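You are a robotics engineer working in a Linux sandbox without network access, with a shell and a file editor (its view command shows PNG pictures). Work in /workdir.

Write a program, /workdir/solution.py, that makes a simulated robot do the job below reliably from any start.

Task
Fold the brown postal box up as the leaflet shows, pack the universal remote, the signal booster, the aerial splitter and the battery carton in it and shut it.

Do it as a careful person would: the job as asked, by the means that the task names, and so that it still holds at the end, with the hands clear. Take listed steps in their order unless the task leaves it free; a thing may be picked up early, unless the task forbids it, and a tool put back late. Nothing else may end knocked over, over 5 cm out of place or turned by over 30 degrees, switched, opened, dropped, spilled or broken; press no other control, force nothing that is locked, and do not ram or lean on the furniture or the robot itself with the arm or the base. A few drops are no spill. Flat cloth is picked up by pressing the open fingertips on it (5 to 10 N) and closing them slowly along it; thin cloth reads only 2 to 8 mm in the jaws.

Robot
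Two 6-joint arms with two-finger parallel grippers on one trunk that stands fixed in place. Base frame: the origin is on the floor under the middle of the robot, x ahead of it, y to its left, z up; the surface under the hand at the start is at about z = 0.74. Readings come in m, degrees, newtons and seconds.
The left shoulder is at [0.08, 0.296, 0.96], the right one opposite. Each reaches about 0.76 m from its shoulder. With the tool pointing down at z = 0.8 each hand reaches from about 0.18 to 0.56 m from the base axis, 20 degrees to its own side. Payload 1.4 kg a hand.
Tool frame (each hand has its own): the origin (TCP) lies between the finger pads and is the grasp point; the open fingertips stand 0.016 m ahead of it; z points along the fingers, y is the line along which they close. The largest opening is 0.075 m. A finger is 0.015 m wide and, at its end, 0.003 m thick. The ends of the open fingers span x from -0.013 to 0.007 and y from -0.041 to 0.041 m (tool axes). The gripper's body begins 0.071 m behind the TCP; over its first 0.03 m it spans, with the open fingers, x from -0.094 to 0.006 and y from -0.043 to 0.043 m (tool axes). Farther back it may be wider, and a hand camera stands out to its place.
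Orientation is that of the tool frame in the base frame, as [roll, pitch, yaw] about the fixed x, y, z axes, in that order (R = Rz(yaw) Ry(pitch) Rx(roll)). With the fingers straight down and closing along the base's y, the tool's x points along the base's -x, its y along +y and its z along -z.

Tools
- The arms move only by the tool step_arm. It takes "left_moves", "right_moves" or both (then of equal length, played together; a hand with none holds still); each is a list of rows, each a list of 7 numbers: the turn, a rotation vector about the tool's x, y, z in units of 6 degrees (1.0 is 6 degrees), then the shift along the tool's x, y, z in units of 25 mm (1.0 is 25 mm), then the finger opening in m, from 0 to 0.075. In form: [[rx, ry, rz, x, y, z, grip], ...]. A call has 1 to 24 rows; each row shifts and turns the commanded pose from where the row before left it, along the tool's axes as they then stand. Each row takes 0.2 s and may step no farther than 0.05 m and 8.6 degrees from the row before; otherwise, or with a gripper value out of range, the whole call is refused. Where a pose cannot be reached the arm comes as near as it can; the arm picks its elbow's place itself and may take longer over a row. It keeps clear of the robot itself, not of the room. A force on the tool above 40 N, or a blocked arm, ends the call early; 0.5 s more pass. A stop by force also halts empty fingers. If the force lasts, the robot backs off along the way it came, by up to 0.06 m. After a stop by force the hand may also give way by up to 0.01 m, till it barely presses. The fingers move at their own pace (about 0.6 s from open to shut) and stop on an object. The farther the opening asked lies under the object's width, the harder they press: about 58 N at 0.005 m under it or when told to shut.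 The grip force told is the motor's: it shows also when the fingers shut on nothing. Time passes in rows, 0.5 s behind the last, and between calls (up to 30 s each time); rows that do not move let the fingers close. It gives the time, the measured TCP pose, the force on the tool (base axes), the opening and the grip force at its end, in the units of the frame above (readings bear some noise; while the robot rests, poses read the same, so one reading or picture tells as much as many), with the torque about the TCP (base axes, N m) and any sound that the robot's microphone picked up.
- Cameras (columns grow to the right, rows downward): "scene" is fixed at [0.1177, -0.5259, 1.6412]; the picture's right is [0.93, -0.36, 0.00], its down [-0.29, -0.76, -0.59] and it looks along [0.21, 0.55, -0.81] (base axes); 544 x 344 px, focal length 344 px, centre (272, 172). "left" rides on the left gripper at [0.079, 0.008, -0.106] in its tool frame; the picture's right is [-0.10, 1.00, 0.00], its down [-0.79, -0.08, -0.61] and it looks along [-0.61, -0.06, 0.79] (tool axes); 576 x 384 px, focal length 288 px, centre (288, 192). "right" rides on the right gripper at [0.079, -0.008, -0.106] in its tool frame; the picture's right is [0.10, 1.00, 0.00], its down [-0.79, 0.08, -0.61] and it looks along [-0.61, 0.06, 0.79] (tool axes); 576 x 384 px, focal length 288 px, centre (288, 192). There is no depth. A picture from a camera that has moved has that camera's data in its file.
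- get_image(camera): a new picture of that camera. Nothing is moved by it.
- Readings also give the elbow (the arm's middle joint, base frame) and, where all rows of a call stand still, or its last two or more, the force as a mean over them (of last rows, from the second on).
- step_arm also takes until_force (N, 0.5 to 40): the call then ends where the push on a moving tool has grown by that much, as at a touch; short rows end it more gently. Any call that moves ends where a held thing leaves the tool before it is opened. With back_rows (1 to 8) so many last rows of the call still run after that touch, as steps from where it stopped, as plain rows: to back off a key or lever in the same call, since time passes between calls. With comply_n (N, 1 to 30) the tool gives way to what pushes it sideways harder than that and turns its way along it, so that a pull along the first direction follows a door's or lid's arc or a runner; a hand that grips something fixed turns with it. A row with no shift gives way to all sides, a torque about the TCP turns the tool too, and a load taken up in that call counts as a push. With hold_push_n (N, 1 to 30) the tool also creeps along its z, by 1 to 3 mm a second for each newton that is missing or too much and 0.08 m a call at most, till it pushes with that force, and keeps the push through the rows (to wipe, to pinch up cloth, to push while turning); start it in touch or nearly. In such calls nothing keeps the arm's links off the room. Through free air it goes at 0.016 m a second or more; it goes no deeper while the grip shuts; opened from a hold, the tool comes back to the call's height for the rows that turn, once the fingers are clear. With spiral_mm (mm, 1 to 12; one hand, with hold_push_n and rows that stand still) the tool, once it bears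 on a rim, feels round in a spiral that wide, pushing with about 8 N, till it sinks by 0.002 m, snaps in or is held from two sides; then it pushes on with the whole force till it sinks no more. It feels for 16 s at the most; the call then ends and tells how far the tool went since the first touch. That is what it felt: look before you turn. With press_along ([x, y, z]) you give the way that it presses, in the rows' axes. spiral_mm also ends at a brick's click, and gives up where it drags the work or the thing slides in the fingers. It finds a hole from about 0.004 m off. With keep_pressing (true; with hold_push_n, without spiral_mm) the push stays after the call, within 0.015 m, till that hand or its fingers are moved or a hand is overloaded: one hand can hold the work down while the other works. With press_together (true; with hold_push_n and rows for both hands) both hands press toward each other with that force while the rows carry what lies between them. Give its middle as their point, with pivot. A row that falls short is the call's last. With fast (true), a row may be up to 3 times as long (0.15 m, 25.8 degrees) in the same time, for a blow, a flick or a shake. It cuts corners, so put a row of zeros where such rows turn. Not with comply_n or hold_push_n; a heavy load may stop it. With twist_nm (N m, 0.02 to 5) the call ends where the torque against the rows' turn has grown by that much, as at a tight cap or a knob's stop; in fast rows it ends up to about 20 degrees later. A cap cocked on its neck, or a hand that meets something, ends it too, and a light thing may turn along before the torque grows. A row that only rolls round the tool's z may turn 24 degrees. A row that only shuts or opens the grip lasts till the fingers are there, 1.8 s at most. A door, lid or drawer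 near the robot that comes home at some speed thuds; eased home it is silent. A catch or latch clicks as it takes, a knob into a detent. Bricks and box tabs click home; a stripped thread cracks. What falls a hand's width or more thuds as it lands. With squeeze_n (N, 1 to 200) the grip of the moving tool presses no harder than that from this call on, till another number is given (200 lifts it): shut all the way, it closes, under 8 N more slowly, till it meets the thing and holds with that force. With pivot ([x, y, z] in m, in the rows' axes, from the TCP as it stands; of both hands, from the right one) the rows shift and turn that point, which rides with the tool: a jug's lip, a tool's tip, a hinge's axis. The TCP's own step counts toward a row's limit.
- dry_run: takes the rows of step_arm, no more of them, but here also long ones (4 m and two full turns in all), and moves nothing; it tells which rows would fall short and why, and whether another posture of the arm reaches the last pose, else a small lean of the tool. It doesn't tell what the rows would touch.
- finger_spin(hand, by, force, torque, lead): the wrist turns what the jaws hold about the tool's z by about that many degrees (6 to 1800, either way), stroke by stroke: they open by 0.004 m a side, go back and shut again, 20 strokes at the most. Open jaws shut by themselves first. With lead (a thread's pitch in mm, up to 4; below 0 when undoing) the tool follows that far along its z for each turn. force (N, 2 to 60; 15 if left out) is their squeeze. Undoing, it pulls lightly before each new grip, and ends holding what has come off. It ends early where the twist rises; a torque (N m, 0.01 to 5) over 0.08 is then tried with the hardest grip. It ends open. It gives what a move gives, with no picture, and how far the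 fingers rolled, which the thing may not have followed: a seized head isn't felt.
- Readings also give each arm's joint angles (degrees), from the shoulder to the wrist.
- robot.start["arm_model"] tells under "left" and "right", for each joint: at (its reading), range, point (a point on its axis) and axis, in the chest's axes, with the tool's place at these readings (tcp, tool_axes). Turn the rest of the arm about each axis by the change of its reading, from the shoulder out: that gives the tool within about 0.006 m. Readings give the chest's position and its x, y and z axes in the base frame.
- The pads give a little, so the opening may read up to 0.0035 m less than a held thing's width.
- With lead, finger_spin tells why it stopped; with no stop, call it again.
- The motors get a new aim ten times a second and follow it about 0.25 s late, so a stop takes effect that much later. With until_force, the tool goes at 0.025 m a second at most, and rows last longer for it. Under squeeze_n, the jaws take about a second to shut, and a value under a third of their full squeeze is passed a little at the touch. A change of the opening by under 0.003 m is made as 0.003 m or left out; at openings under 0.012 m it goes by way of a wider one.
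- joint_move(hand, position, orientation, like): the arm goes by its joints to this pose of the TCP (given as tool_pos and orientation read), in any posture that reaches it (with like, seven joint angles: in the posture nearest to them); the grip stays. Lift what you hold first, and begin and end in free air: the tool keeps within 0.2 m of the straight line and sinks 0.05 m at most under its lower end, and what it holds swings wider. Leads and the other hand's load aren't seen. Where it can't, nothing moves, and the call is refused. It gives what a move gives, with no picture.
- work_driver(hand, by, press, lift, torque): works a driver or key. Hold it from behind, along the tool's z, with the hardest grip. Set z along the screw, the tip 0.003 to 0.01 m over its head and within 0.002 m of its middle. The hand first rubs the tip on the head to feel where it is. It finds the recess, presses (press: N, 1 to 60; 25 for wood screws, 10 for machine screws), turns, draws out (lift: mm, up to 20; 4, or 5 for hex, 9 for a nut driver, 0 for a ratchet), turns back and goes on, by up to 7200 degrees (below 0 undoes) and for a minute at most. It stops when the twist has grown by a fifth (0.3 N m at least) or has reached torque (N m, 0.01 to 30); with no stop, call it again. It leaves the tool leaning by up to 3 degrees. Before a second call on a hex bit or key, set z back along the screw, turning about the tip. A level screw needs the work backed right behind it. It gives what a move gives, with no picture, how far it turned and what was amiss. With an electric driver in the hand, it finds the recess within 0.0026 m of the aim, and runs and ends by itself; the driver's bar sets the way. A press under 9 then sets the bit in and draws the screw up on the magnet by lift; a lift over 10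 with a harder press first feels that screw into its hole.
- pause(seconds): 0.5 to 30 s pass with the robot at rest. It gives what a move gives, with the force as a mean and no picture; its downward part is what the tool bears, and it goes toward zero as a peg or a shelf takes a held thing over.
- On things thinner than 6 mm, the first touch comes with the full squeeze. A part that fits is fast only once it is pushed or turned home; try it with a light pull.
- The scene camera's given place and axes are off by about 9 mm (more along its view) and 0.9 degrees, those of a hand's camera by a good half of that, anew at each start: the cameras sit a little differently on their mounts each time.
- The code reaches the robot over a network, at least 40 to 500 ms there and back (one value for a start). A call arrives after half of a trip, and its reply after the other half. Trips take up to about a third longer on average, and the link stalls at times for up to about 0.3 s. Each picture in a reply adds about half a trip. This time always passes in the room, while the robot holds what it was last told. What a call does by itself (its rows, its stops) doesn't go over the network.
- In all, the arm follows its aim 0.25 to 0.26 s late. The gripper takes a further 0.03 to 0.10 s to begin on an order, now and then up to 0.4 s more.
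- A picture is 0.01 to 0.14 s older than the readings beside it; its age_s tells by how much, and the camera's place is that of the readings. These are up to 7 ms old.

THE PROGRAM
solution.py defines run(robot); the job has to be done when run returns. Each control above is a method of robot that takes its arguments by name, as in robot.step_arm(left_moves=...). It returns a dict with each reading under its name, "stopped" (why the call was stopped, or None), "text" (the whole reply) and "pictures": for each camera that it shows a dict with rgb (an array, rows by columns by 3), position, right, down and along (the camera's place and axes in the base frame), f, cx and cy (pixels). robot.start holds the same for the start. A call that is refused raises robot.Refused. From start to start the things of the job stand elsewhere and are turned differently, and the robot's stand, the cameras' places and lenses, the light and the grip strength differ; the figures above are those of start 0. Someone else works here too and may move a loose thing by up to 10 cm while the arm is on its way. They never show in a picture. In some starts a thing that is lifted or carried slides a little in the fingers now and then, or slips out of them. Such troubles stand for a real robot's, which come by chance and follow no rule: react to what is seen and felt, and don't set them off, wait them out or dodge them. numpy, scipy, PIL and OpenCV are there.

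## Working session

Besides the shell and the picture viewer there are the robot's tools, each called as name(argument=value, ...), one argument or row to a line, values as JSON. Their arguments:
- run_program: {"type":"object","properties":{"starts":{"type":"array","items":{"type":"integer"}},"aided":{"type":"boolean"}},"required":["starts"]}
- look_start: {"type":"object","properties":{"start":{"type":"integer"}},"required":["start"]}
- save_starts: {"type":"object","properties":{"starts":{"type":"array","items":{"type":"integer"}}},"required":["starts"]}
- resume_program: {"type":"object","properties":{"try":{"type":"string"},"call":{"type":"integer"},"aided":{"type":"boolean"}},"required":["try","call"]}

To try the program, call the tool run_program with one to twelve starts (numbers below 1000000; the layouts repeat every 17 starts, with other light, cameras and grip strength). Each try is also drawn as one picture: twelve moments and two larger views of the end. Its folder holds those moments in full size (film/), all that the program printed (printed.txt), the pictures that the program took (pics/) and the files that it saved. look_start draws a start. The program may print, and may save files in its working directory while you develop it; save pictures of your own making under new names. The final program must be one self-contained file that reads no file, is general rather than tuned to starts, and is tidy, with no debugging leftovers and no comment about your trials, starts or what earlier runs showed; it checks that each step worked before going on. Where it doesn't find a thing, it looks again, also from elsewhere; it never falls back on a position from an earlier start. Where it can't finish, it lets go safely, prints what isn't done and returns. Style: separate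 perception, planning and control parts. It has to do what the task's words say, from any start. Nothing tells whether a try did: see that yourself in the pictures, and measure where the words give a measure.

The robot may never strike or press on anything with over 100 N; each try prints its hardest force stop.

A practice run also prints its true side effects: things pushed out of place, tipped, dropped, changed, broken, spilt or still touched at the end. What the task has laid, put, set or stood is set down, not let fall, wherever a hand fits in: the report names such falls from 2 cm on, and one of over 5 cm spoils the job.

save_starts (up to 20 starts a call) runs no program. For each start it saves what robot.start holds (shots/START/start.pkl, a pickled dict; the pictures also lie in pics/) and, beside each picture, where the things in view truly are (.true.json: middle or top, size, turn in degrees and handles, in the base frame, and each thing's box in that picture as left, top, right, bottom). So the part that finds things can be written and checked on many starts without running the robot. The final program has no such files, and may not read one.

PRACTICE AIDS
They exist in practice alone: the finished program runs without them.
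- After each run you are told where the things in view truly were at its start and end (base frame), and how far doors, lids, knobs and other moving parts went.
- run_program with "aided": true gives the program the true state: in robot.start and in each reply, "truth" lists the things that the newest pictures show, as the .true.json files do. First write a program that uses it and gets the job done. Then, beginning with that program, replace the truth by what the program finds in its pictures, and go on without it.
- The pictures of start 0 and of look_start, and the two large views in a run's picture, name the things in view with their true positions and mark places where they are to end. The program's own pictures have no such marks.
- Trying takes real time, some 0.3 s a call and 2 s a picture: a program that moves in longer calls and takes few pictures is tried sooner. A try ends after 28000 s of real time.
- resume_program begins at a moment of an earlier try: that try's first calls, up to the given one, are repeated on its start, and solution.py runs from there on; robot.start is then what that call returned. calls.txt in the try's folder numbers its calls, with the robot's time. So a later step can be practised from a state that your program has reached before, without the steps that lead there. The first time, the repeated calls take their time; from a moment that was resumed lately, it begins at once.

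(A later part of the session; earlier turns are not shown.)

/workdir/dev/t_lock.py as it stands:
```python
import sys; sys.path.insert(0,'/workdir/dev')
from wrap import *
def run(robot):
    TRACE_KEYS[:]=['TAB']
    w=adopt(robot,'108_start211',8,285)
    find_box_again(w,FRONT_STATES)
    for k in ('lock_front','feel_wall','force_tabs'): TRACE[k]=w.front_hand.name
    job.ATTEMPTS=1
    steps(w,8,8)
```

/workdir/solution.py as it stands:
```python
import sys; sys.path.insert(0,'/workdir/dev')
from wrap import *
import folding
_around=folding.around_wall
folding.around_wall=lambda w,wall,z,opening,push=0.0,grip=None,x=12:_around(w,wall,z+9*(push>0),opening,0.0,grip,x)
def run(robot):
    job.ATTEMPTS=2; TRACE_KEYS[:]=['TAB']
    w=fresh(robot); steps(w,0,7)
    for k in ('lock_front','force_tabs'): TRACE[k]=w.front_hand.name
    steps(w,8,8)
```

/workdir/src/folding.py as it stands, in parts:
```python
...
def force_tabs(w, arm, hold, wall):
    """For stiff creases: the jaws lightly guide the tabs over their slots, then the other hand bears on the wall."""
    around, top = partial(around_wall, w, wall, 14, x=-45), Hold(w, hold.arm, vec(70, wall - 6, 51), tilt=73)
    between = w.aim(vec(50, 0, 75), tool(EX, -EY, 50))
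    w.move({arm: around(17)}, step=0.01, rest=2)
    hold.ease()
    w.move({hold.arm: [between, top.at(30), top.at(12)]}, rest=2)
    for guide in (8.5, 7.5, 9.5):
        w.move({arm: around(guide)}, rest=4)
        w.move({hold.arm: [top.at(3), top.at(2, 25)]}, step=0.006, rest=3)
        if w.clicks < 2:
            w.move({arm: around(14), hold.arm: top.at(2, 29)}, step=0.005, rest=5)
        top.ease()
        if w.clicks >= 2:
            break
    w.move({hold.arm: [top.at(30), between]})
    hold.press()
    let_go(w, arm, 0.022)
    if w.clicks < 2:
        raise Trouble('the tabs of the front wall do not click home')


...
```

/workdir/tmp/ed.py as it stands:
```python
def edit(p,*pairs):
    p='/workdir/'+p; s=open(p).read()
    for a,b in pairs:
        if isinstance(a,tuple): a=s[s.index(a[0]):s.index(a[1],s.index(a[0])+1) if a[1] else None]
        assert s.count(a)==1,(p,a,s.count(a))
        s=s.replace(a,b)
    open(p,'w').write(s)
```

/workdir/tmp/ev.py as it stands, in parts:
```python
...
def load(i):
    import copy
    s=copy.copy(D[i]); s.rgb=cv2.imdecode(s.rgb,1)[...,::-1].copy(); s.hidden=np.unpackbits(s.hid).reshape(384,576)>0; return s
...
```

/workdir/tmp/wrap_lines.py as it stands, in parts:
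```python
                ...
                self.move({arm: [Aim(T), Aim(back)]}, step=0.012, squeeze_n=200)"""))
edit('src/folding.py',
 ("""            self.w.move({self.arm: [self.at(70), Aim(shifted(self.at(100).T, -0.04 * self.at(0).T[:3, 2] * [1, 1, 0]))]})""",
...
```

run_program(
  starts=[59,63,210,211,202,44,53],
  aided=true,
)

```text
start 59: the program ran to its end; ended at 477 s after 314 calls; force stops 0; side effects: none; picture: runs/113_start59/film.png
truly, at the start (base frame, m): brown postal box middle [0.484, -0.038, 0.741], turned 166.0 degrees; universal remote middle [0.585, 0.243, 0.749], turned -122.0 degrees; brown postal box inside top [0.484, -0.04, 0.743], turned 166.0 degrees; signal booster middle [0.361, -0.453, 0.751], turned -3.0 degrees; aerial splitter middle [0.636, -0.262, 0.748], turned -102.0 degrees; battery carton middle [0.351, 0.227, 0.748], turned 82.0 degrees; brown postal box right lid wing middle [0.32, -0.213, 0.741], turned to 0.0 degrees (shut 90.0, open 0.0); brown postal box right back ear middle [0.336, -0.109, 0.741], turned to 0.0 degrees (shut 90.0, open 0.0); brown postal box lid middle [0.433, -0.239, 0.741], turned to 0.0 degrees (shut 90.0, open 0.0); brown postal box back wall middle [0.458, -0.141, 0.741], turned to -0.0 degrees (shut 90.0, open 0.0); brown postal box lid flap middle [0.409, -0.332, 0.741], turned to 0.0 degrees (shut 90.0, open 0.0); brown postal box right side middle [0.362, -0.007, 0.741], turned to 0.0 degrees (shut 90.0, open 0.0); brown postal box left lid wing middle [0.545, -0.271, 0.741], turned to 0.0 degrees (shut 90.0, open 0.0); brown postal box left back ear middle [0.58, -0.172, 0.741], turned to 0.0 degrees (shut 90.0, open 0.0); brown postal box left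 side middle [0.607, -0.069, 0.741], turned to 0.0 degrees (shut 90.0, open 0.0); brown postal box right front ear middle [0.389, 0.097, 0.741], turned to -0.0 degrees (shut 90.0, open 0.0)
truly, at the end (base frame, m): brown postal box middle [0.388, 0.036, 0.742], turned -179.0 degrees; universal remote middle [0.585, 0.243, 0.749], turned -122.0 degrees; brown postal box inside top [0.388, 0.034, 0.743], turned -179.0 degrees; signal booster middle [0.361, -0.453, 0.751], turned -3.0 degrees; aerial splitter middle [0.636, -0.262, 0.748], turned -102.0 degrees; battery carton middle [0.29, 0.301, 0.748], turned -180.0 degrees; brown postal box lid flap middle [0.392, -0.268, 0.742], turned to 0.2 degrees (shut 90.0, open 0.0); brown postal box right lid wing middle [0.275, -0.176, 0.742], turned to 0.1 degrees (shut 90.0, open 0.0); brown postal box lid middle [0.391, -0.171, 0.742], turned to -0.0 degrees (shut 90.0, open 0.0); brown postal box wall top middle [0.387, 0.114, 0.79], turned to 90.6 degrees (shut 90.0, open 0.0); brown postal box front wall middle [0.387, 0.118, 0.766], turned to 89.4 degrees (shut 90.0, open 0.0); brown postal box inner wall middle [0.387, 0.111, 0.766], turned to 88.6 degrees (shut 90.0, open 0.0); brown postal box left lid wing middle [0.507, -0.173, 0.742], turned to 0.1 degrees (shut 90.0, open 0.0); brown postal box right back ear middle [0.315, -0.045, 0.766], turned to 87.6 degrees (shut 90.0, open 0.0); brown postal box back wall middle [0.389, -0.07, 0.742], turned to 0.0 degrees (shut 90.0, open 0.0); brown postal box right side middle [0.286, 0.034, 0.766], turned to 89.5 degrees (shut 90.0, open 0.0)
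truly, parts that move: brown postal box right lid wing turns from 90 (shut) to 0 (open) degrees: 0 at the start, 0 to 0.1 on the way, 0.1 at the end; brown postal box right back ear turns from 90 (shut) to 0 (open) degrees: 0 at the start, -68.7 to 163.3 on the way, 87.6 at the end; brown postal box lid turns from 90 (shut) to 0 (open) degrees: 0 at the start, 0 to 0 on the way, -0 at the end; brown postal box back wall turns from 90 (shut) to 0 (open) degrees: -0 at the start, -0.2 to -0 on the way, 0 at the end; brown postal box lid flap turns from 90 (shut) to 0 (open) degrees: 0 at the start, 0 to 0.2 on the way, 0.2 at the end; brown postal box right side turns from 90 (shut) to 0 (open) degrees: 0 at the start, 0 to 157.9 on the way, 89.5 at the end; brown postal box left lid wing turns from 90 (shut) to 0 (open) degrees: 0 at the start, 0 to 0.1 on the way, 0.1 at the end; brown postal box left back ear turns from 90 (shut) to 0 (open) degrees: 0 at the start, -39.5 to 165.7 on the way, 86.5 at the end
OK 7 [] bear+=88 fear+=84 side+=89 bear-=87 side-=86 fear-=90
OK 8 [] bear+=88 fear+=90 inner=89 rim=91 side+=90 bear-=86 front=89 side-=89 fear-=90

start 63: the program ran to its end; ended at 487 s after 319 calls; force stops 0; side effects: none; picture: runs/113_start63/film.png
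truly, at the start (base frame, m): brown postal box middle [0.376, -0.057, 0.741], turned 168.0 degrees; universal remote middle [0.489, 0.348, 0.749], turned -30.0 degrees; brown postal box inside top [0.376, -0.059, 0.743], turned 168.0 degrees; signal booster middle [0.447, -0.497, 0.751], turned 140.0 degrees; aerial splitter middle [0.31, -0.442, 0.748], turned 18.0 degrees; battery carton middle [0.216, 0.128, 0.748], turned 5.0 degrees; brown postal box lid middle [0.334, -0.26, 0.741], turned to 0.0 degrees (shut 90.0, open 0.0); brown postal box back wall middle [0.354, -0.161, 0.741], turned to -0.0 degrees (shut 90.0, open 0.0); brown postal box right lid wing middle [0.22, -0.239, 0.741], turned to 0.0 degrees (shut 90.0, open 0.0); brown postal box lid flap middle [0.314, -0.354, 0.741], turned to 0.0 degrees (shut 90.0, open 0.0); brown postal box right back ear middle [0.231, -0.135, 0.741], turned to 0.0 degrees (shut 90.0, open 0.0); brown postal box left lid wing middle [0.447, -0.287, 0.741], turned to 0.0 degrees (shut 90.0, open 0.0); brown postal box left back ear middle [0.478, -0.186, 0.741], turned to 0.0 degrees (shut 90.0, open 0.0); brown postal box right side middle [0.253, -0.031, 0.741], turned to 0.0 degrees (shut 90.0, open 0.0); brown postal box left side middle [0.5, -0.083, 0.741], turned to 0.0 degrees (shut 90.0, open 0.0); brown postal box front wall middle [0.398, 0.047, 0.741], turned to -0.0 degrees (shut 90.0, open 0.0)
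truly, at the end (base frame, m): brown postal box middle [0.418, 0.049, 0.742], turned 178.0 degrees; universal remote middle [0.489, 0.348, 0.749], turned -30.0 degrees; brown postal box inside top [0.417, 0.047, 0.743], turned 178.0 degrees; signal booster middle [0.447, -0.497, 0.751], turned 140.0 degrees; aerial splitter middle [0.31, -0.442, 0.748], turned 18.0 degrees; battery carton middle [0.306, 0.306, 0.748], turned 3.0 degrees; brown postal box lid flap middle [0.409, -0.255, 0.742], turned to 0.0 degrees (shut 90.0, open 0.0); brown postal box right lid wing middle [0.296, -0.159, 0.742], turned to 0.1 degrees (shut 90.0, open 0.0); brown postal box lid middle [0.412, -0.159, 0.741], turned to -0.0 degrees (shut 90.0, open 0.0); brown postal box wall top middle [0.42, 0.127, 0.79], turned to 90.9 degrees (shut 90.0, open 0.0); brown postal box front wall middle [0.42, 0.13, 0.766], turned to 89.4 degrees (shut 90.0, open 0.0); brown postal box inner wall middle [0.42, 0.123, 0.766], turned to 88.3 degrees (shut 90.0, open 0.0); brown postal box left lid wing middle [0.527, -0.165, 0.742], turned to 0.1 degrees (shut 90.0, open 0.0); brown postal box right side middle [0.316, 0.051, 0.766], turned to 89.4 degrees (shut 90.0, open 0.0); brown postal box right back ear middle [0.341, -0.029, 0.766], turned to 86.2 degrees (shut 90.0, open 0.0); brown postal box back wall middle [0.415, -0.058, 0.742], turned to -0.0 degrees (shut 90.0, open 0.0)
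truly, parts that move: brown postal box lid turns from 90 (shut) to 0 (open) degrees: 0 at the start, 0 to 0 on the way, -0 at the end; brown postal box back wall turns from 90 (shut) to 0 (open) degrees: -0 at the start, -0.1 to -0 on the way, -0 at the end; brown postal box right lid wing turns from 90 (shut) to 0 (open) degrees: 0 at the start, 0 to 0.1 on the way, 0.1 at the end; brown postal box lid flap turns from 90 (shut) to 0 (open) degrees: 0 at the start, 0 to 0 on the way, 0 at the end; brown postal box right back ear turns from 90 (shut) to 0 (open) degrees: 0 at the start, -60.9 to 160.3 on the way, 86.2 at the end; brown postal box left lid wing turns from 90 (shut) to 0 (open) degrees: 0 at the start, 0 to 0.1 on the way, 0.1 at the end; brown postal box left back ear turns from 90 (shut) to 0 (open) degrees: 0 at the start, -40.3 to 163.9 on the way, 85.4 at the end; brown postal box right side turns from 90 (shut) to 0 (open) degrees: 0 at the start, 0 to 155.6 on the way, 89.4 at the end
OK 7 [] bear+=86 bear-=86 fear+=84 side+=87 side-=86 fear-=90
OK 8 [] bear+=86 bear-=85 inner=88 fear+=90 rim=91 side+=89 front=89 side-=89 fear-=90

start 210: the program ran to its end; ended at 597 s after 342 calls; force stops 0; side effects: none; picture: runs/113_start210/film.png
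truly, at the start (base frame, m): brown postal box middle [0.461, 0.094, 0.741], turned 163.0 degrees; brown postal box inside top [0.46, 0.092, 0.743], turned 163.0 degrees; signal booster middle [0.4, -0.317, 0.751], turned -91.0 degrees; aerial splitter middle [0.292, -0.272, 0.748], turned -33.0 degrees; battery carton middle [0.551, 0.384, 0.748], turned 138.0 degrees; brown postal box right lid wing middle [0.289, -0.074, 0.741], turned to 0.0 degrees (shut 90.0, open 0.0); brown postal box right back ear middle [0.309, 0.029, 0.741], turned to 0.0 degrees (shut 90.0, open 0.0); brown postal box lid middle [0.401, -0.105, 0.741], turned to 0.0 degrees (shut 90.0, open 0.0); brown postal box right front ear middle [0.371, 0.233, 0.741], turned to -0.0 degrees (shut 90.0, open 0.0); brown postal box back wall middle [0.43, -0.008, 0.741], turned to -0.0 degrees (shut 90.0, open 0.0); brown postal box lid flap middle [0.373, -0.197, 0.741], turned to 0.0 degrees (shut 90.0, open 0.0); brown postal box right side middle [0.34, 0.13, 0.741], turned to 0.0 degrees (shut 90.0, open 0.0); brown postal box wall top middle [0.499, 0.222, 0.741], turned to -0.0 degrees (shut 90.0, open 0.0); brown postal box front wall middle [0.491, 0.196, 0.741], turned to -0.0 degrees (shut 90.0, open 0.0); brown postal box inner wall middle [0.507, 0.249, 0.741], turned to -0.0 degrees (shut 90.0, open 0.0); brown postal box left lid wing middle [0.511, -0.141, 0.741], turned to 0.0 degrees (shut 90.0, open 0.0)
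truly, at the end (base frame, m): brown postal box middle [0.398, 0.043, 0.742], turned -179.0 degrees; universal remote middle [0.282, 0.493, 0.749], turned -175.0 degrees; brown postal box inside top [0.398, 0.041, 0.743], turned -179.0 degrees; signal booster middle [0.4, -0.37, 0.751], turned -89.0 degrees; aerial splitter middle [0.306, -0.454, 0.748], turned -88.0 degrees; battery carton middle [0.551, 0.384, 0.748], turned 138.0 degrees; brown postal box lid flap middle [0.405, -0.261, 0.742], turned to 0.0 degrees (shut 90.0, open 0.0); brown postal box right lid wing middle [0.287, -0.17, 0.742], turned to 0.1 degrees (shut 90.0, open 0.0); brown postal box lid middle [0.402, -0.165, 0.742], turned to -0.0 degrees (shut 90.0, open 0.0); brown postal box wall top middle [0.396, 0.121, 0.791], turned to 87.6 degrees (shut 90.0, open 0.0); brown postal box front wall middle [0.396, 0.124, 0.766], turned to 89.4 degrees (shut 90.0, open 0.0); brown postal box inner wall middle [0.396, 0.117, 0.767], turned to 91.6 degrees (shut 90.0, open 0.0); brown postal box right back ear middle [0.325, -0.039, 0.766], turned to 87.1 degrees (shut 90.0, open 0.0); brown postal box left lid wing middle [0.518, -0.165, 0.742], turned to 0.1 degrees (shut 90.0, open 0.0); brown postal box right side middle [0.296, 0.04, 0.766], turned to 89.2 degrees (shut 90.0, open 0.0); brown postal box back wall middle [0.4, -0.064, 0.742], turned to 0.0 degrees (shut 90.0, open 0.0)
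truly, parts that move: brown postal box right lid wing turns from 90 (shut) to 0 (open) degrees: 0 at the start, 0 to 0.1 on the way, 0.1 at the end; brown postal box right back ear turns from 90 (shut) to 0 (open) degrees: 0 at the start, -69.4 to 161.5 on the way, 87.1 at the end; brown postal box lid turns from 90 (shut) to 0 (open) degrees: 0 at the start, 0 to 0 on the way, -0 at the end; brown postal box right front ear turns from 90 (shut) to 0 (open) degrees: -0 at the start, -69.5 to 147.1 on the way, 89.6 at the end; brown postal box back wall turns from 90 (shut) to 0 (open) degrees: -0 at the start, -0.7 to -0 on the way, 0 at the end; brown postal box lid flap turns from 90 (shut) to 0 (open) degrees: 0 at the start, 0 to 0 on the way, 0 at the end; brown postal box right side turns from 90 (shut) to 0 (open) degrees: 0 at the start, 0 to 158.1 on the way, 89.2 at the end; brown postal box wall top turns from 90 (shut) to 0 (open) degrees: -0 at the start, -0 to 87.6 on the way, 87.6 at the end
OK 7 [] fear+=80 side+=90 bear+=88 side-=87 bear-=87 fear-=91
OK 8 [] fear+=90 side+=89 inner=92 rim=88 front=89 bear+=87 side-=89 bear-=86 fear-=90

start 211: the program ran to its end; ended at 521 s after 337 calls; force stops 0; side effects: none; picture: runs/113_start211/film.png
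truly, at the start (base frame, m): brown postal box middle [0.467, -0.047, 0.741], turned -179.0 degrees; universal remote middle [0.653, 0.247, 0.749], turned -47.0 degrees; brown postal box inside top [0.467, -0.048, 0.743], turned -179.0 degrees; signal booster middle [0.535, -0.536, 0.751], turned 4.0 degrees; aerial splitter middle [0.481, -0.442, 0.748], turned 26.0 degrees; battery carton middle [0.398, 0.268, 0.748], turned 91.0 degrees; brown postal box right lid wing middle [0.354, -0.259, 0.741], turned to 0.0 degrees (shut 90.0, open 0.0); brown postal box right back ear middle [0.342, -0.154, 0.741], turned to 0.0 degrees (shut 90.0, open 0.0); brown postal box lid middle [0.47, -0.254, 0.741], turned to 0.0 degrees (shut 90.0, open 0.0); brown postal box right front ear middle [0.339, 0.059, 0.741], turned to -0.0 degrees (shut 90.0, open 0.0); brown postal box lid flap middle [0.471, -0.35, 0.741], turned to 0.0 degrees (shut 90.0, open 0.0); brown postal box back wall middle [0.468, -0.153, 0.741], turned to -0.0 degrees (shut 90.0, open 0.0); brown postal box right side middle [0.34, -0.048, 0.741], turned to 0.0 degrees (shut 90.0, open 0.0); brown postal box front wall middle [0.465, 0.06, 0.741], turned to -0.0 degrees (shut 90.0, open 0.0); brown postal box wall top middle [0.465, 0.087, 0.741], turned to -0.0 degrees (shut 90.0, open 0.0); brown postal box left lid wing middle [0.585, -0.255, 0.741], turned to 0.0 degrees (shut 90.0, open 0.0)
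truly, at the end (base frame, m): brown postal box middle [0.389, 0.013, 0.742], turned -179.0 degrees; universal remote middle [0.653, 0.247, 0.749], turned -47.0 degrees; brown postal box inside top [0.389, 0.011, 0.743], turned -179.0 degrees; signal booster middle [0.535, -0.536, 0.751], turned 4.0 degrees; aerial splitter middle [0.481, -0.442, 0.748], turned 26.0 degrees; battery carton middle [0.404, 0.299, 0.748], turned 180.0 degrees; brown postal box lid flap middle [0.395, -0.291, 0.742], turned to 0.1 degrees (shut 90.0, open 0.0); brown postal box right lid wing middle [0.278, -0.2, 0.742], turned to 0.1 degrees (shut 90.0, open 0.0); brown postal box lid middle [0.393, -0.194, 0.741], turned to -0.0 degrees (shut 90.0, open 0.0); brown postal box wall top middle [0.388, 0.092, 0.79], turned to 92.0 degrees (shut 90.0, open 0.0); brown postal box front wall middle [0.388, 0.095, 0.766], turned to 89.4 degrees (shut 90.0, open 0.0); brown postal box right back ear middle [0.317, -0.067, 0.766], turned to 88.1 degrees (shut 90.0, open 0.0); brown postal box left lid wing middle [0.509, -0.195, 0.742], turned to 0.1 degrees (shut 90.0, open 0.0); brown postal box inner wall middle [0.388, 0.088, 0.766], turned to 87.2 degrees (shut 90.0, open 0.0); brown postal box back wall middle [0.391, -0.093, 0.742], turned to 0.0 degrees (shut 90.0, open 0.0); brown postal box left back ear middle [0.465, -0.066, 0.766], turned to 86.0 degrees (shut 90.0, open 0.0)
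truly, parts that move: brown postal box right lid wing turns from 90 (shut) to 0 (open) degrees: 0 at the start, 0 to 0.1 on the way, 0.1 at the end; brown postal box right back ear turns from 90 (shut) to 0 (open) degrees: 0 at the start, -70.8 to 165.7 on the way, 88.1 at the end; brown postal box lid turns from 90 (shut) to 0 (open) degrees: 0 at the start, 0 to 0 on the way, -0 at the end; brown postal box right front ear turns from 90 (shut) to 0 (open) degrees: -0 at the start, -70.8 to 151.6 on the way, 89.6 at the end; brown postal box lid flap turns from 90 (shut) to 0 (open) degrees: 0 at the start, 0 to 0.1 on the way, 0.1 at the end; brown postal box back wall turns from 90 (shut) to 0 (open) degrees: -0 at the start, -0.2 to -0 on the way, 0 at the end; brown postal box right side turns from 90 (shut) to 0 (open) degrees: 0 at the start, 0 to 158.6 on the way, 90.1 at the end; brown postal box front wall turns from 90 (shut) to 0 (open) degrees: -0 at the start, -0.1 to 90.9 on the way, 89.4 at the end
OK 7 [] bear+=89 fear+=81 side+=89 side-=86 fear-=91 bear-=86
OK 8 ['[241] folding and locking the front wall: the box is not where, or not as, it was last seen'] bear+=88 fear+=90 inner=87 side+=90 rim=92 front=89 side-=90 fear-=90 bear-=86

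start 202: the program ran to its end; ended at 561 s after 334 calls; force stops 0; side effects: none; picture: runs/113_start202/film.png
truly, at the start (base frame, m): brown postal box middle [0.413, 0.113, 0.741], turned 155.0 degrees; universal remote middle [0.285, 0.493, 0.749], turned -180.0 degrees; brown postal box inside top [0.412, 0.111, 0.743], turned 155.0 degrees; signal booster middle [0.303, -0.401, 0.751], turned 35.0 degrees; aerial splitter middle [0.413, -0.323, 0.748], turned -12.0 degrees; battery carton middle [0.234, 0.238, 0.748], turned 162.0 degrees; brown postal box right front ear middle [0.343, 0.263, 0.741], turned to -0.0 degrees (shut 90.0, open 0.0); brown postal box front wall middle [0.457, 0.209, 0.741], turned to -0.0 degrees (shut 90.0, open 0.0); brown postal box wall top middle [0.469, 0.235, 0.741], turned to -0.0 degrees (shut 90.0, open 0.0); brown postal box right side middle [0.298, 0.165, 0.741], turned to 0.0 degrees (shut 90.0, open 0.0); brown postal box inner wall middle [0.48, 0.259, 0.741], turned to -0.0 degrees (shut 90.0, open 0.0); brown postal box right back ear middle [0.255, 0.069, 0.741], turned to 0.0 degrees (shut 90.0, open 0.0); brown postal box left front ear middle [0.572, 0.158, 0.741], turned to -0.0 degrees (shut 90.0, open 0.0); brown postal box back wall middle [0.369, 0.016, 0.741], turned to -0.0 degrees (shut 90.0, open 0.0); brown postal box left side middle [0.528, 0.06, 0.741], turned to 0.0 degrees (shut 90.0, open 0.0); brown postal box left back ear middle [0.484, -0.036, 0.741], turned to 0.0 degrees (shut 90.0, open 0.0)
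truly, at the end (base frame, m): brown postal box middle [0.404, 0.024, 0.742], turned 178.0 degrees; universal remote middle [0.285, 0.493, 0.749], turned -180.0 degrees; brown postal box inside top [0.404, 0.023, 0.743], turned 178.0 degrees; signal booster middle [0.303, -0.401, 0.751], turned 35.0 degrees; aerial splitter middle [0.425, -0.384, 0.748], turned -90.0 degrees; battery carton middle [0.386, 0.389, 0.748], turned 179.0 degrees; brown postal box lid flap middle [0.392, -0.279, 0.742], turned to 0.0 degrees (shut 90.0, open 0.0); brown postal box right lid wing middle [0.28, -0.182, 0.742], turned to 0.2 degrees (shut 90.0, open 0.0); brown postal box lid middle [0.396, -0.183, 0.741], turned to 0.0 degrees (shut 90.0, open 0.0); brown postal box wall top middle [0.407, 0.103, 0.79], turned to 93.0 degrees (shut 90.0, open 0.0); brown postal box front wall middle [0.407, 0.106, 0.766], turned to 89.4 degrees (shut 90.0, open 0.0); brown postal box inner wall middle [0.407, 0.099, 0.766], turned to 86.2 degrees (shut 90.0, open 0.0); brown postal box left lid wing middle [0.512, -0.191, 0.742], turned to 0.1 degrees (shut 90.0, open 0.0); brown postal box right back ear middle [0.327, -0.052, 0.766], turned to 87.7 degrees (shut 90.0, open 0.0); brown postal box back wall middle [0.4, -0.082, 0.741], turned to -0.0 degrees (shut 90.0, open 0.0); brown postal box right side middle [0.303, 0.028, 0.766], turned to 89.9 degrees (shut 90.0, open 0.0)
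truly, parts that move: brown postal box right front ear turns from 90 (shut) to 0 (open) degrees: -0 at the start, -69.5 to 155.4 on the way, 89.6 at the end; brown postal box front wall turns from 90 (shut) to 0 (open) degrees: -0 at the start, -0.1 to 90.7 on the way, 89.4 at the end; brown postal box wall top turns from 90 (shut) to 0 (open) degrees: -0 at the start, -0 to 98 on the way, 93 at the end; brown postal box right side turns from 90 (shut) to 0 (open) degrees: 0 at the start, 0 to 158.2 on the way, 89.9 at the end; brown postal box inner wall turns from 90 (shut) to 0 (open) degrees: -0 at the start, -0 to 110.5 on the way, 86.2 at the end; brown postal box right back ear turns from 90 (shut) to 0 (open) degrees: 0 at the start, -69.5 to 162.7 on the way, 87.7 at the end; brown postal box left front ear turns from 90 (shut) to 0 (open) degrees: -0 at the start, -46.1 to 168.7 on the way, 89.6 at the end; brown postal box back wall turns from 90 (shut) to 0 (open) degrees: -0 at the start, -0 to 0.1 on the way, -0 at the end
OK 7 [] fear+=84 side+=90 bear+=88 side-=87 bear-=87 fear-=91
OK 8 [] fear+=90 side+=90 rim=93 front=89 inner=86 bear+=88 side-=90 bear-=87 fear-=90

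start 44: the program ran to its end; ended at 567 s after 382 calls; force stops 0; side effects: none; picture: runs/113_start44/film.png
truly, at the start (base frame, m): brown postal box middle [0.477, 0.044, 0.741], turned -21.0 degrees; universal remote middle [0.414, 0.371, 0.749], turned 121.0 degrees; brown postal box inside top [0.477, 0.046, 0.743], turned -21.0 degrees; signal booster middle [0.53, -0.235, 0.751], turned -69.0 degrees; aerial splitter middle [0.345, -0.188, 0.748], turned -57.0 degrees; battery carton middle [0.512, 0.483, 0.748], turned -163.0 degrees; brown postal box left back ear middle [0.398, 0.189, 0.741], turned to 0.0 degrees (shut 90.0, open 0.0); brown postal box left lid wing middle [0.446, 0.282, 0.741], turned to 0.0 degrees (shut 90.0, open 0.0); brown postal box left side middle [0.359, 0.09, 0.741], turned to 0.0 degrees (shut 90.0, open 0.0); brown postal box back wall middle [0.516, 0.143, 0.741], turned to -0.0 degrees (shut 90.0, open 0.0); brown postal box lid middle [0.553, 0.237, 0.741], turned to 0.0 degrees (shut 90.0, open 0.0); brown postal box left front ear middle [0.32, -0.01, 0.741], turned to -0.0 degrees (shut 90.0, open 0.0); brown postal box lid flap middle [0.588, 0.327, 0.741], turned to 0.0 degrees (shut 90.0, open 0.0); brown postal box front wall middle [0.438, -0.055, 0.741], turned to -0.0 degrees (shut 90.0, open 0.0); brown postal box inner wall middle [0.418, -0.106, 0.741], turned to -0.0 degrees (shut 90.0, open 0.0); brown postal box wall top middle [0.428, -0.081, 0.741], turned to -0.0 degrees (shut 90.0, open 0.0)
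truly, at the end (base frame, m): brown postal box middle [0.41, -0.042, 0.742], turned -2.0 degrees; universal remote middle [0.376, 0.406, 0.749], turned 89.0 degrees; brown postal box inside top [0.41, -0.04, 0.743], turned -2.0 degrees; signal booster middle [0.527, -0.295, 0.751], turned -91.0 degrees; aerial splitter middle [0.309, -0.307, 0.748], turned -91.0 degrees; battery carton middle [0.512, 0.483, 0.748], turned -163.0 degrees; brown postal box lid flap middle [0.419, 0.262, 0.742], turned to 0.0 degrees (shut 90.0, open 0.0); brown postal box left lid wing middle [0.3, 0.172, 0.742], turned to 0.1 degrees (shut 90.0, open 0.0); brown postal box lid middle [0.416, 0.165, 0.742], turned to -0.0 degrees (shut 90.0, open 0.0); brown postal box left front ear middle [0.335, -0.118, 0.766], turned to 89.6 degrees (shut 90.0, open 0.0); brown postal box wall top middle [0.408, -0.12, 0.79], turned to 91.9 degrees (shut 90.0, open 0.0); brown postal box front wall middle [0.408, -0.124, 0.766], turned to 89.4 degrees (shut 90.0, open 0.0); brown postal box inner wall middle [0.408, -0.116, 0.766], turned to 87.3 degrees (shut 90.0, open 0.0); brown postal box right lid wing middle [0.532, 0.165, 0.742], turned to 0.3 degrees (shut 90.0, open 0.0); brown postal box left back ear middle [0.338, 0.04, 0.766], turned to 87.8 degrees (shut 90.0, open 0.0); brown postal box right front ear middle [0.48, -0.122, 0.766], turned to 89.6 degrees (shut 90.0, open 0.0)
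truly, parts that move: brown postal box left back ear turns from 90 (shut) to 0 (open) degrees: 0 at the start, -67.2 to 163.8 on the way, 87.8 at the end; brown postal box left lid wing turns from 90 (shut) to 0 (open) degrees: 0 at the start, 0 to 0.1 on the way, 0.1 at the end; brown postal box left side turns from 90 (shut) to 0 (open) degrees: 0 at the start, 0 to 157.5 on the way, 89.4 at the end; brown postal box back wall turns from 90 (shut) to 0 (open) degrees: -0 at the start, -0 to -0 on the way, 0 at the end; brown postal box lid turns from 90 (shut) to 0 (open) degrees: 0 at the start, 0 to 0 on the way, -0 at the end; brown postal box left front ear turns from 90 (shut) to 0 (open) degrees: -0 at the start, -67.3 to 155.9 on the way, 89.6 at the end; brown postal box lid flap turns from 90 (shut) to 0 (open) degrees: 0 at the start, 0 to 0.1 on the way, 0 at the end; brown postal box front wall turns from 90 (shut) to 0 (open) degrees: -0 at the start, -0.1 to 90.8 on the way, 89.4 at the end
OK 7 ['[84] raising the far side: the aerial splitter slipped out of the fingers'] bear+=88 side+=88 fear+=83 bear-=89 side-=86 fear-=88
OK 8 ['[84] raising the far side: the aerial splitter slipped out of the fingers'] bear+=88 side+=89 inner=87 rim=92 front=89 fear+=90 bear-=88 side-=89 fear-=90

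start 53: the program ran to its end; ended at 579 s after 308 calls; force stops 0; side effects: none; picture: runs/113_start53/film.png
truly, at the start (base frame, m): brown postal box middle [0.494, -0.02, 0.741], turned 163.0 degrees; universal remote middle [0.619, 0.35, 0.749], turned 53.0 degrees; brown postal box inside top [0.493, -0.021, 0.743], turned 163.0 degrees; signal booster middle [0.547, -0.428, 0.751], turned -12.0 degrees; aerial splitter middle [0.775, -0.311, 0.748], turned -102.0 degrees; battery carton middle [0.389, 0.297, 0.748], turned 36.0 degrees; brown postal box right lid wing middle [0.323, -0.188, 0.741], turned to 0.0 degrees (shut 90.0, open 0.0); brown postal box right front ear middle [0.403, 0.119, 0.741], turned to -0.0 degrees (shut 90.0, open 0.0); brown postal box right side middle [0.373, 0.016, 0.741], turned to 0.0 degrees (shut 90.0, open 0.0); brown postal box lid middle [0.435, -0.218, 0.741], turned to 0.0 degrees (shut 90.0, open 0.0); brown postal box right back ear middle [0.343, -0.085, 0.741], turned to 0.0 degrees (shut 90.0, open 0.0); brown postal box back wall middle [0.463, -0.122, 0.741], turned to -0.0 degrees (shut 90.0, open 0.0); brown postal box lid flap middle [0.407, -0.311, 0.741], turned to 0.0 degrees (shut 90.0, open 0.0); brown postal box front wall middle [0.524, 0.082, 0.741], turned to -0.0 degrees (shut 90.0, open 0.0); brown postal box left lid wing middle [0.545, -0.254, 0.741], turned to 0.0 degrees (shut 90.0, open 0.0); brown postal box wall top middle [0.532, 0.109, 0.741], turned to -0.0 degrees (shut 90.0, open 0.0)
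truly, at the end (base frame, m): brown postal box middle [0.413, 0.019, 0.742], turned -178.0 degrees; universal remote middle [0.619, 0.35, 0.749], turned 53.0 degrees; brown postal box inside top [0.413, 0.017, 0.743], turned -178.0 degrees; signal booster middle [0.547, -0.428, 0.751], turned -12.0 degrees; aerial splitter middle [0.775, -0.311, 0.748], turned -102.0 degrees; battery carton middle [0.39, 0.324, 0.748], turned 2.0 degrees; brown postal box lid flap middle [0.423, -0.285, 0.742], turned to 0.0 degrees (shut 90.0, open 0.0); brown postal box right lid wing middle [0.304, -0.196, 0.742], turned to 0.0 degrees (shut 90.0, open 0.0); brown postal box lid middle [0.42, -0.189, 0.741], turned to 0.0 degrees (shut 90.0, open 0.0); brown postal box wall top middle [0.41, 0.097, 0.79], turned to 91.8 degrees (shut 90.0, open 0.0); brown postal box front wall middle [0.41, 0.1, 0.766], turned to 89.4 degrees (shut 90.0, open 0.0); brown postal box right back ear middle [0.342, -0.061, 0.766], turned to 91.9 degrees (shut 90.0, open 0.0); brown postal box inner wall middle [0.41, 0.093, 0.766], turned to 87.3 degrees (shut 90.0, open 0.0); brown postal box left lid wing middle [0.536, -0.188, 0.742], turned to 0.1 degrees (shut 90.0, open 0.0); brown postal box back wall middle [0.416, -0.088, 0.741], turned to -0.0 degrees (shut 90.0, open 0.0); brown postal box left back ear middle [0.49, -0.058, 0.766], turned to 88.4 degrees (shut 90.0, open 0.0)
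truly, parts that move: brown postal box right lid wing turns from 90 (shut) to 0 (open) degrees: 0 at the start, 0 to 0.1 on the way, 0 at the end; brown postal box right front ear turns from 90 (shut) to 0 (open) degrees: -0 at the start, -66.7 to 154.7 on the way, 89.6 at the end; brown postal box right side turns from 90 (shut) to 0 (open) degrees: 0 at the start, 0 to 157.3 on the way, 90.4 at the end; brown postal box lid turns from 90 (shut) to 0 (open) degrees: 0 at the start, 0 to 0 on the way, 0 at the end; brown postal box right back ear turns from 90 (shut) to 0 (open) degrees: 0 at the start, -66.6 to 167.7 on the way, 91.9 at the end; brown postal box back wall turns from 90 (shut) to 0 (open) degrees: -0 at the start, -0.1 to -0 on the way, -0 at the end; brown postal box lid flap turns from 90 (shut) to 0 (open) degrees: 0 at the start, 0 to 0 on the way, 0 at the end; brown postal box front wall turns from 90 (shut) to 0 (open) degrees: -0 at the start, -0.1 to 90.7 on the way, 89.4 at the end
OK 7 [] fear+=85 bear+=92 side+=90 side-=87 bear-=89 fear-=91
OK 8 [] fear+=90 bear+=92 inner=87 side+=90 rim=92 front=89 side-=89 bear-=88 fear-=90
```

```bash
cd /workdir; for s in 59 63 210 211 202 44 53; do echo "## $s"; tmp/fl 113_start$s "force_tabs|lock_front 1[2-9]" | grep -v "/press" | sed -E 's/p\[[^]]*\] //g' | awk 'NR>2' | cut -c1-125; done; W=170 tmp/lg 113_start211 232 252 | cut -c1-190
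```

```text
## 59
 [270] force_tabs 5 l F[0 0 0] o8.4 G42 >> 90.0/70.2/109.9 tab y6.31 z0.50 HL
 [272] force_tabs 1 l F[0 0 1] o8.4 G43 r F[-2 -1 2] o0.0 >> 90.0/70.2/109.9 tab y6.31 z0.50 
 [274] force_tabs 18 r F[-2 -0 24] o0.0 >> 90.0/70.8/109.4 tab y6.24 z0.44 
 [276] force_tabs 8 l F[-1 0 1] o14.6 r F[3 2 26] o0.0 CLICK*2 >> 90.0/85.9/93.2 tab y7.58 z-1.31 
 [280] force_tabs 4 r F[-0 0 -2] o0.0 >> 89.4/85.9/93.3 tab y7.51 z-1.23 
 [300] lock_front 14 l F[-1 1 27] o0.0 >> 90.5/90.6/88.6 tab y7.49 z-1.93 
## 63
 [275] force_tabs 5 l F[1 -1 1] o8.5 G50 >> 90.0/70.5/109.7 tab y6.23 z0.47 HL
 [277] force_tabs 1 l F[-6 2 2] o8.5 G50 r F[2 1 -2] o0.0 >> 90.0/70.4/109.8 tab y6.23 z0.48 
 [279] force_tabs 18 r F[2 2 25] o0.0 >> 90.1/70.4/109.8 tab y6.23 z0.47 
 [281] force_tabs 8 l F[-1 0 1] o14.5 r F[-0 -0 26] o0.0 CLICK*2 >> 90.3/89.6/89.6 tab y7.50 z-1.79 
 [285] force_tabs 4 r F[-0 -1 -3] o0.0 >> 89.4/89.6/89.5 tab y7.62 z-1.67 
 [305] lock_front 15 l F[1 -1 28] o0.0 >> 90.5/90.7/88.4 tab y7.58 z-1.94 
## 210
 [282] force_tabs 5 l F[-1 0 2] o9.2 G10 >> 90.5/58.2/120.6 tab y6.86 z1.73 
 [284] force_tabs 18 r F[-1 -2 2] o0.0 >> 90.5/59.1/120.4 tab y6.29 z1.64 HL
 [286] force_tabs 13 l F[-1 2 4] o8.1 G56 r F[-2 -4 10] o0.0 >> 90.5/59.0/120.4 tab y6.38 z1.65 
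 [288] force_tabs 8 l F[-3 3 4] o13.3 G3 r F[-0 -1 13] o0.0 >> 90.1/53.9/118.6 tab y12.13 z2.62 
 [292] force_tabs 5 l F[-5 2 3] o8.5 G33 >> 90.6/57.9/121.4 tab y6.40 z1.75 
 [294] force_tabs 18 r F[-2 -3 25] o0.0 >> 90.5/59.4/120.0 tab y6.40 z1.61 
 [296] force_tabs 8 l F[4 -0 2] o12.6 G11 r F[-0 -0 25] o0.0 >> 89.5/70.2/104.5 tab y11.08 z0.82 
 [300] force_tabs 5 l F[3 -1 0] o8.9 G13 >> 90.4/61.8/117.8 tab y6.36 z1.37 
 [302] force_tabs 18 r F[2 -1 24] o0.0 >> 89.9/71.5/108.6 tab y6.36 z0.37 
 [304] force_tabs 8 l F[-0 1 1] o14.1 r F[-0 -2 26] o0.0 CLICK*2 >> 89.5/82.1/97.0 tab y7.54 z-0.79 
 [308] force_tabs 4 r F[0 0 -2] o0.0 >> 89.5/82.3/96.8 tab y7.54 z-0.82 
 [328] lock_front 14 l F[-0 -1 28] o0.0 >> 90.5/87.0/92.1 tab y7.58 z-1.50 
## 211
 [293] force_tabs 5 l F[-1 1 1] o8.5 G51 >> 90.0/69.9/110.2 tab y6.30 z0.54 HL
 [295] force_tabs 1 l F[-1 2 2] o8.5 G50 r F[1 3 -4] o0.0 >> 90.0/69.9/110.2 tab y6.30 z0.54 
 [297] force_tabs 17 r F[-2 -1 25] o0.0 >> 90.0/70.3/109.8 tab y6.31 z0.49 
 [299] force_tabs 8 l F[-3 2 1] o14.4 r F[2 1 25] o0.0 CLICK*2 >> 90.4/84.8/94.3 tab y7.56 z-1.23 
 [303] force_tabs 4 r F[0 0 -3] o0.0 >> 89.4/84.8/94.3 tab y7.58 z-1.10 
 [323] lock_front 15 l F[-0 1 27] o0.0 >> 90.5/91.7/87.4 tab y7.58 z-2.06 
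## 202
 [290] force_tabs 5 l F[-0 -0 -1] o8.4 G45 >> 90.0/69.7/110.5 tab y6.20 z0.56 HL
 [292] force_tabs 1 l F[5 -2 -2] o8.4 G45 r F[0 0 3] o0.0 >> 90.0/69.7/110.4 tab y6.29 z0.56 
 [294] force_tabs 18 r F[0 -1 25] o0.0 >> 90.0/70.2/110.0 tab y6.22 z0.50 
 [296] force_tabs 8 l F[0 1 -0] o14.5 r F[-0 -1 25] o0.0 CLICK*2 >> 90.2/84.6/94.5 tab y7.56 z-1.18 
 [300] force_tabs 4 r F[0 1 -2] o0.0 >> 89.4/84.6/94.5 tab y7.58 z-1.07 
 [320] lock_front 15 l F[1 1 29] o0.0 >> 89.8/92.6/86.6 tab y7.51 z-2.08 
## 44
 [340] force_tabs 9 l F[-2 2 3] o0.0 r F[1 2 3] o16.7 >> 89.0/71.5/97.9 tab y15.77 z1.50 
 [342] force_tabs 5 r F[-1 0 1] o9.1 G8 >> 90.0/70.2/109.9 tab y6.31 z0.50 
 [344] force_tabs 18 l F[3 -1 26] o0.0 CLICK*2 >> 90.0/81.3/99.2 tab y6.28 z-0.77 
 [348] force_tabs 5 l F[1 -0 -2] o0.0 >> 89.7/81.5/98.9 tab y6.37 z-0.76 
 [368] lock_front 14 r F[1 1 28] o0.0 >> 89.8/91.9/87.3 tab y7.51 z-1.99 
## 53
 [270] force_tabs 5 l F[1 -0 2] o8.8 G31 CLICK*2 >> 89.6/80.2/100.3 tab y6.26 z-0.60 
 [272] force_tabs 16 r F[-0 -1 25] o0.0 >> 89.6/80.3/100.1 tab y6.35 z-0.61 
 [276] force_tabs 4 r F[-1 1 -2] o0.0 >> 89.6/80.4/100.1 tab y6.27 z-0.62 
 [296] lock_front 16 l F[-2 0 27] o0.0 >> 90.1/91.7/87.4 tab y7.59 z-2.01 
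 [232] t381 fold_front/roll_front 8 l p[380.3 188 111.7] F[0 0 -2] o0.0 
 [233] t382 roll_front/crease_rim 3 l p[374.7 174.1 112.7] F[0 0 -1] o49.9 
 [234] LOOK l sup 185 ag 6 shift [0.2 -0.2 1.7] dbox [1.5 0.2] be [-1.4 0.9] 0.6 | true inner=6 bear+=88 side+=84 rim=18 bear-=86 front=33 fear+=81 side-=86 fear-=89 | of
 [235] t386 roll_front/crease_rim 8 l p[375.8 137.7 52.7] F[-3 0 1] o15.9 
 [236] t387 roll_front/crease_rim 4 l p[375.6 138.7 52.1] F[-1 2 1] o2.2 G60 
 [237] t390 roll_front/crease_rim 12 l p[374.3 124.4 54.4] F[-4 2 3] o2.2 G60 
 [238] t392 roll_front/crease_rim 8 l p[373.7 138 50.4] F[4 -2 -2] o40.3 
 [239] t394 roll_front/crease_rim 3 l p[379.5 152.5 121.3] F[0 -0 -1] o40.3 
 [240] t396 roll_front/scoop_front 7 l p[374.7 203.4 66.8] F[0 0 2] o0.0 
 [241] LOOK l sup 43 ag 45 shift [0.2 -0.2 1.7] dbox [0 0] be [-1.4 0.9] -0.4 | true inner=6 rim=31 bear+=88 side+=84 front=33 bear-=86 fear+=81 side-=86 fear-=89 | off {
TROUBLE folding and locking the front wall: the box is not where, or not as, it was last seen [('fold_front', 432), ('roll_front', 331), ('scoop_front', 296), ('look', 55
 [242] t397 free_hands/withdraw 3 l p[374.7 203.3 66.8] F[-0 1 1] o0.0 r p[369.4 -7.2 13] F[1 -2 21] o0.0 
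 [243] t399 free_hands/withdraw 7 l p[376.8 237.6 114.4] F[-0 0 -1] o0.0 
 [244] t402 free_hands/withdraw 10 r p[372.6 -37.8 60.1] F[3 1 -2] o0.0 
 [245] t403 free_hands/rise 4 l p[377.3 239.1 158.7] F[2 1 -1] o0.0 r p[374.8 -35.8 155.4] F[-0 0 -2] o0.0 
 [246] t404 stand_by/rise 1 l p[378.1 240.2 159] F[-2 -1 -1] o0.0 
 [247] t406 stand_by/reach 5 l p[292.6 347.5 199.6] F[2 0 0] o0.0 
 [248] t407 stand_by/rise 1 r p[369.1 -38.1 153.1] F[3 1 0] o0.0 
 [249] t409 stand_by/reach 8 r p[293.6 -344.3 196.8] F[2 -1 -0] o0.0 
 [250] t411 look_closely/look_over 10 r p[291.8 -86.5 218.3] F[-3 -3 -2] o75.0 
 [251] LOOK r sup 266 ag 0 shift [0.1 -0.6 -0.7] dbox [-1.1 1] be [-2.5 2] -0.5 | true bear+=88 side+=84 bear-=86 fear+=81 inner=6 rim=31 side-=86 front=33 | off {}
 [252] t414 stand_by/rise 1 r p[291.4 -86.5 217.5] F[1 1 2] o75.0 
```

```bash
cd /workdir && (grep -h TROUBLE runs/08[25]_*/log.txt runs/104_*/log.txt runs/108_*/log.txt runs/113_*/log.txt | sed -E "s/^TROUBLE //; s/\[\(.*\('([a-z_]+)', [0-9]+\), \('([a-z_]+)', [0-9]+\)\]/@\1,\2/" ; cat runs/089_*/printed.txt runs/107_*/printed.txt | grep -v "^The box") | cut -c1-150 | sort | uniq -c | sort -rn; echo; grep -h -A1 "scoop_front [4-9] " runs/08[25]_*/log.txt runs/104_*/log.txt runs/108_*/log.txt runs/113_*/log.txt | grep LOOK | sed -E 's/.*sup ([0-9]+) ag ([0-9]+).*/\1\/\2/' | tr '\n' ' '
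```

```text
      5 folding and locking the front wall: the tabs of the front wall do not click home
      3 shutting the lid: the box is not where, or not as, it was last seen @slide_box,look
      3 folding the lid's far wing: the box is not where, or not as, it was last seen @bend,look
      2 shutting the lid: the lid does not stay shut [('shut_lid', 570)]
      2 shutting the lid: the box is not where, or not as, it was last seen [('shut_lid', 512), ('look', 51)]
      2 raising the far side: stopped in row 12 (left hand): the force on the tool passed its limit at 40 N (the readings are from after the stop); the comman
      2 folding the lid's far wing: the edge of the wing- does not come up
      1 raising the far side: the signal booster slipped out of the fingers
      1 raising the far side: the aerial splitter slipped out of the fingers @carry,move
      1 raising the far side: stopped in row 6 (left hand): the force on the tool passed its limit at 40 N (the readings are from after the stop); the command
      1 packing the universal remote: the universal remote slipped out of the fingers @carry,move
      1 packing the universal remote: the universal remote slipped out of the fingers
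      1 packing the signal booster: the signal booster slipped out of the fingers @carry,move
      1 packing the signal booster: the signal booster slipped out of the fingers
      1 packing the battery carton: the battery carton slipped out of the fingers @carry,move
      1 packing the aerial splitter: the aerial splitter slipped out of the fingers
      1 looking the table over: the pictures of the flat box do not agree []
      1 folding the lid's near wing: stopped in row 12 (right hand): the force on the tool passed its limit at 40 N (the readings are from after the stop); th
      1 folding the lid's near wing: stopped in row 11 (right hand): the force on the tool passed its limit at 41 N (the readings are from after the stop); th
      1 folding the lid's far wing: the wing- does not stay up [('fold_wing', 424)]
      1 folding and locking the front wall: the inner wall does not fold down
      1 folding and locking the front wall: the double wall is not between the fingers [('fold_front', 404)]
      1 folding and locking the front wall: the double wall is not between the fingers
      1 folding and locking the front wall: the box is not where, or not as, it was last seen @scoop_front,look
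      1 Not done: folding and locking the front wall; folding the lid's near wing; folding the lid's far wing; folding the lid's flap; packing the universal r

36/0 35/13 76/1 165/11 49/0 57/6 54/0 55/4 81/1 127/8 48/1 34/0 38/0 42/8 72/0 63/4 67/1 114/10 67/0 161/4 70/0 46/0 54/1 52/2 75/2 139/7 79/1 149/8 79/2 140/7 67/0 65/0 41/0 102/7 42/0 105/4 73/3 119/4 58/0 82/4 67/0 67/2 54/0 51/0 67/0 88/5 44/0 31/1 62/0 49/6 55/0 47/1 74/2 146/6 78/3 134/6 55/0 45/8 68/0 44/9 75/0 59/1 54/1 48/5 66/0 43/45 58/13 68/0 53/2 82/1 68/5 62/0 61/3 36/1 30/0 
```

```bash
cd /workdir && cat tmp/ov.py | head -30; sed -n '/^class OutlineFit/,/^def /p' src/perception.py | head -120
```

```text
from relook import *
def overlay(s,f=None):
    f=f or refit(s); im=cv2.resize(s.rgb,None,fx=2,fy=2)
    panel,flat,u,n=silhouette(s,inv(f.box)@f.camera,f.folds); off,found=find_steps(s,u,n,3)
    card,behind=s.card_and_background
    inner,outer=(np.moveaxis(u+k*n,-1,0)[::-1] for k in(-2.5,5))
    a1=ndimage.map_coordinates(behind,inner,order=0); a2=ndimage.map_coordinates(card,outer,order=0)
    for p,ok,x,y in zip(u,found,a1,a2):
        cv2.circle(im,tuple(np.round(p*2+.5).astype(int)),3,(255,0,0) if x else (255,0,255) if y else (0,255,0) if ok else (255,255,0),-1)
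    cv2.putText(im,f'{s.n} s{f.support} a{f.against}',(5,36),0,1.2,(255,255,0),2)
    return im
if __name__=='__main__':
    ims=[]
    for a in sys.argv[3:]:
        run,ns=a.split(':'); S=shots(run); ims+=[overlay(S[int(n)]) for n in ns.split(',')]
    tile(ims,int(sys.argv[1]),'/workdir/tmp/v.png',float(sys.argv[2])/2)
class OutlineFit:
    """Refines the box frame, the camera's pose and the fold angles on the card's outline in one picture.

    slide and play tell how far (m, degrees) the box and the camera may be off, doubts how far each fold may be.
    """

    def __init__(self, shot, camera, box, folds, doubts, slide, play, reaches):
        loose = [name for name in doubts if doubts[name] > 0]
        spread = np.r_[slide[0], slide[0], slide[1], np.repeat(play, 3), [doubts[name] for name in loose]]

        def state(x):
            x = x * spread
            return (box @ pose(vec(*x[:2]), rot(EZ, x[2])), camera @ pose(x[3:6], exp_rot(x[6:9])),
                    {**folds, **{name: folds[name] + change for name, change in zip(loose, x[9:])}})

        def view(x):
            frame, eye, bent = state(x)
            return inv(frame) @ eye, bent

        def residuals(x):
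            eye, bent = view(x)
            return np.r_[((shot.project(eye, placed(panel_poses(bent), panel, flat)) - seen) * n).sum(1) / 1.5, x]

        x = np.zeros(len(spread))
        for reach in reaches:
            panel, flat, u, normals = silhouette(shot, *view(x))
            offset, found = find_steps(shot, u, normals, reach)
            panel, flat, n, seen = panel[found], flat[found], normals[found], (u + normals * offset[:, None])[found]
            x, covariance = least_squares(residuals, x, len(n), reach / 5)
        self.box, self.camera, self.folds = state(x)
        covariance = covariance * np.outer(spread, spread)
        self.camera_covariance = covariance[3:9, 3:9]
        self.doubts = {**doubts, **dict(zip(loose, np.sqrt(np.diag(covariance)[9:])))}
        self.support = int((np.abs(residuals(x)[:len(n)]) < 0.8).sum())
        eye, (card, behind) = inv(self.box) @ self.camera, shot.card_and_background
        _, _, u, normals = silhouette(shot, eye, self.folds)
        inner, outer = (np.moveaxis(u + k * normals, -1, 0)[::-1] for k in (-2.5, 5))
        rays = shot.rays(eye, u)
        nearby = rays[:, 0] * eye[2, 3] > (0.2 + eye[0, 3]) * rays[:, 2]      # the leaflet beyond has brown drawings
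        self.against = int((ndimage.map_coordinates(behind & ~shot.hidden, inner, order=0)
                            | ndimage.map_coordinates(card, outer, order=0) & nearby).sum())
        self.merit = self.support - self.against - x @ x / 2


# ---- Calibration -----------------------------------------------------------------------------------------------------

FINGER_ENDS = np.array([(0.007, -0.0385, 0.0135), (0.007, 0.0385, 0.0135)])
CALIBRATION_SPREAD = np.array([1, 1, 1, 2.5, 2.5, 2.5, 0.005, 0.005, 0.008, 0.5, 0.5, 0.5])
ARM_PLAY = np.diag(np.repeat([0.0006, 0.2], 3) ** 2)


def find_finger_ends(shots):
```

```bash
cd /workdir && python - <<'EOF'
import sys,pickle; sys.path.insert(0,'/workdir/tmp')
from ed import edit
edit('src/folding.py',('for guide in (8.5, 7.5, 9.5):','for guide in (17, 9, 9.5, 8.5, 9.5):'),
 ('''    """For stiff creases: the jaws lightly guide the tabs over their slots, then the other hand bears on the wall."""
''','''    """For stiff creases: the jaws guide the tabs over their slots, then the other hand bears on the wall's top.

    The first press, with loose jaws, only softens the crease. The guiding grip has to be light, or it holds the tabs up.
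    """
'''.replace('The first press, with loose jaws, only softens the crease. The guiding grip has to be light, or it holds the tabs up.','The first press, with loose jaws, softens the crease. The guiding grip must be light, or it holds the tabs up.')))
print({k:v[0] for k,v in pickle.load(open('runs/113_start210/states.pkl','rb')).items()})
EOF
awk 'length>120' src/*.py; cp dev/t_lock.py solution.py; grep -n "lock_front\|feel_wall" runs/113_start210/log.txt | head -4 | cut -c1-60
```

```text
{0: 0, 1: 46, 2: 114, 3: 150, 4: 165, 5: 180, 6: 194, 7: 209, 8: 223, 9: 342}
246:  [260] t481 lock_front/feel_wall 8  l p[373.6 126.6  24
247:  [261] t484 feel_wall/let_go 4  l p[373.9 124.1  25.9] 
248:  [262] t485 feel_wall/let_go 1  l p[373.9 124.1  25.9] 
249:  [264] t486 fold_front/lock_front 2  l p[373.7 124.   2
```

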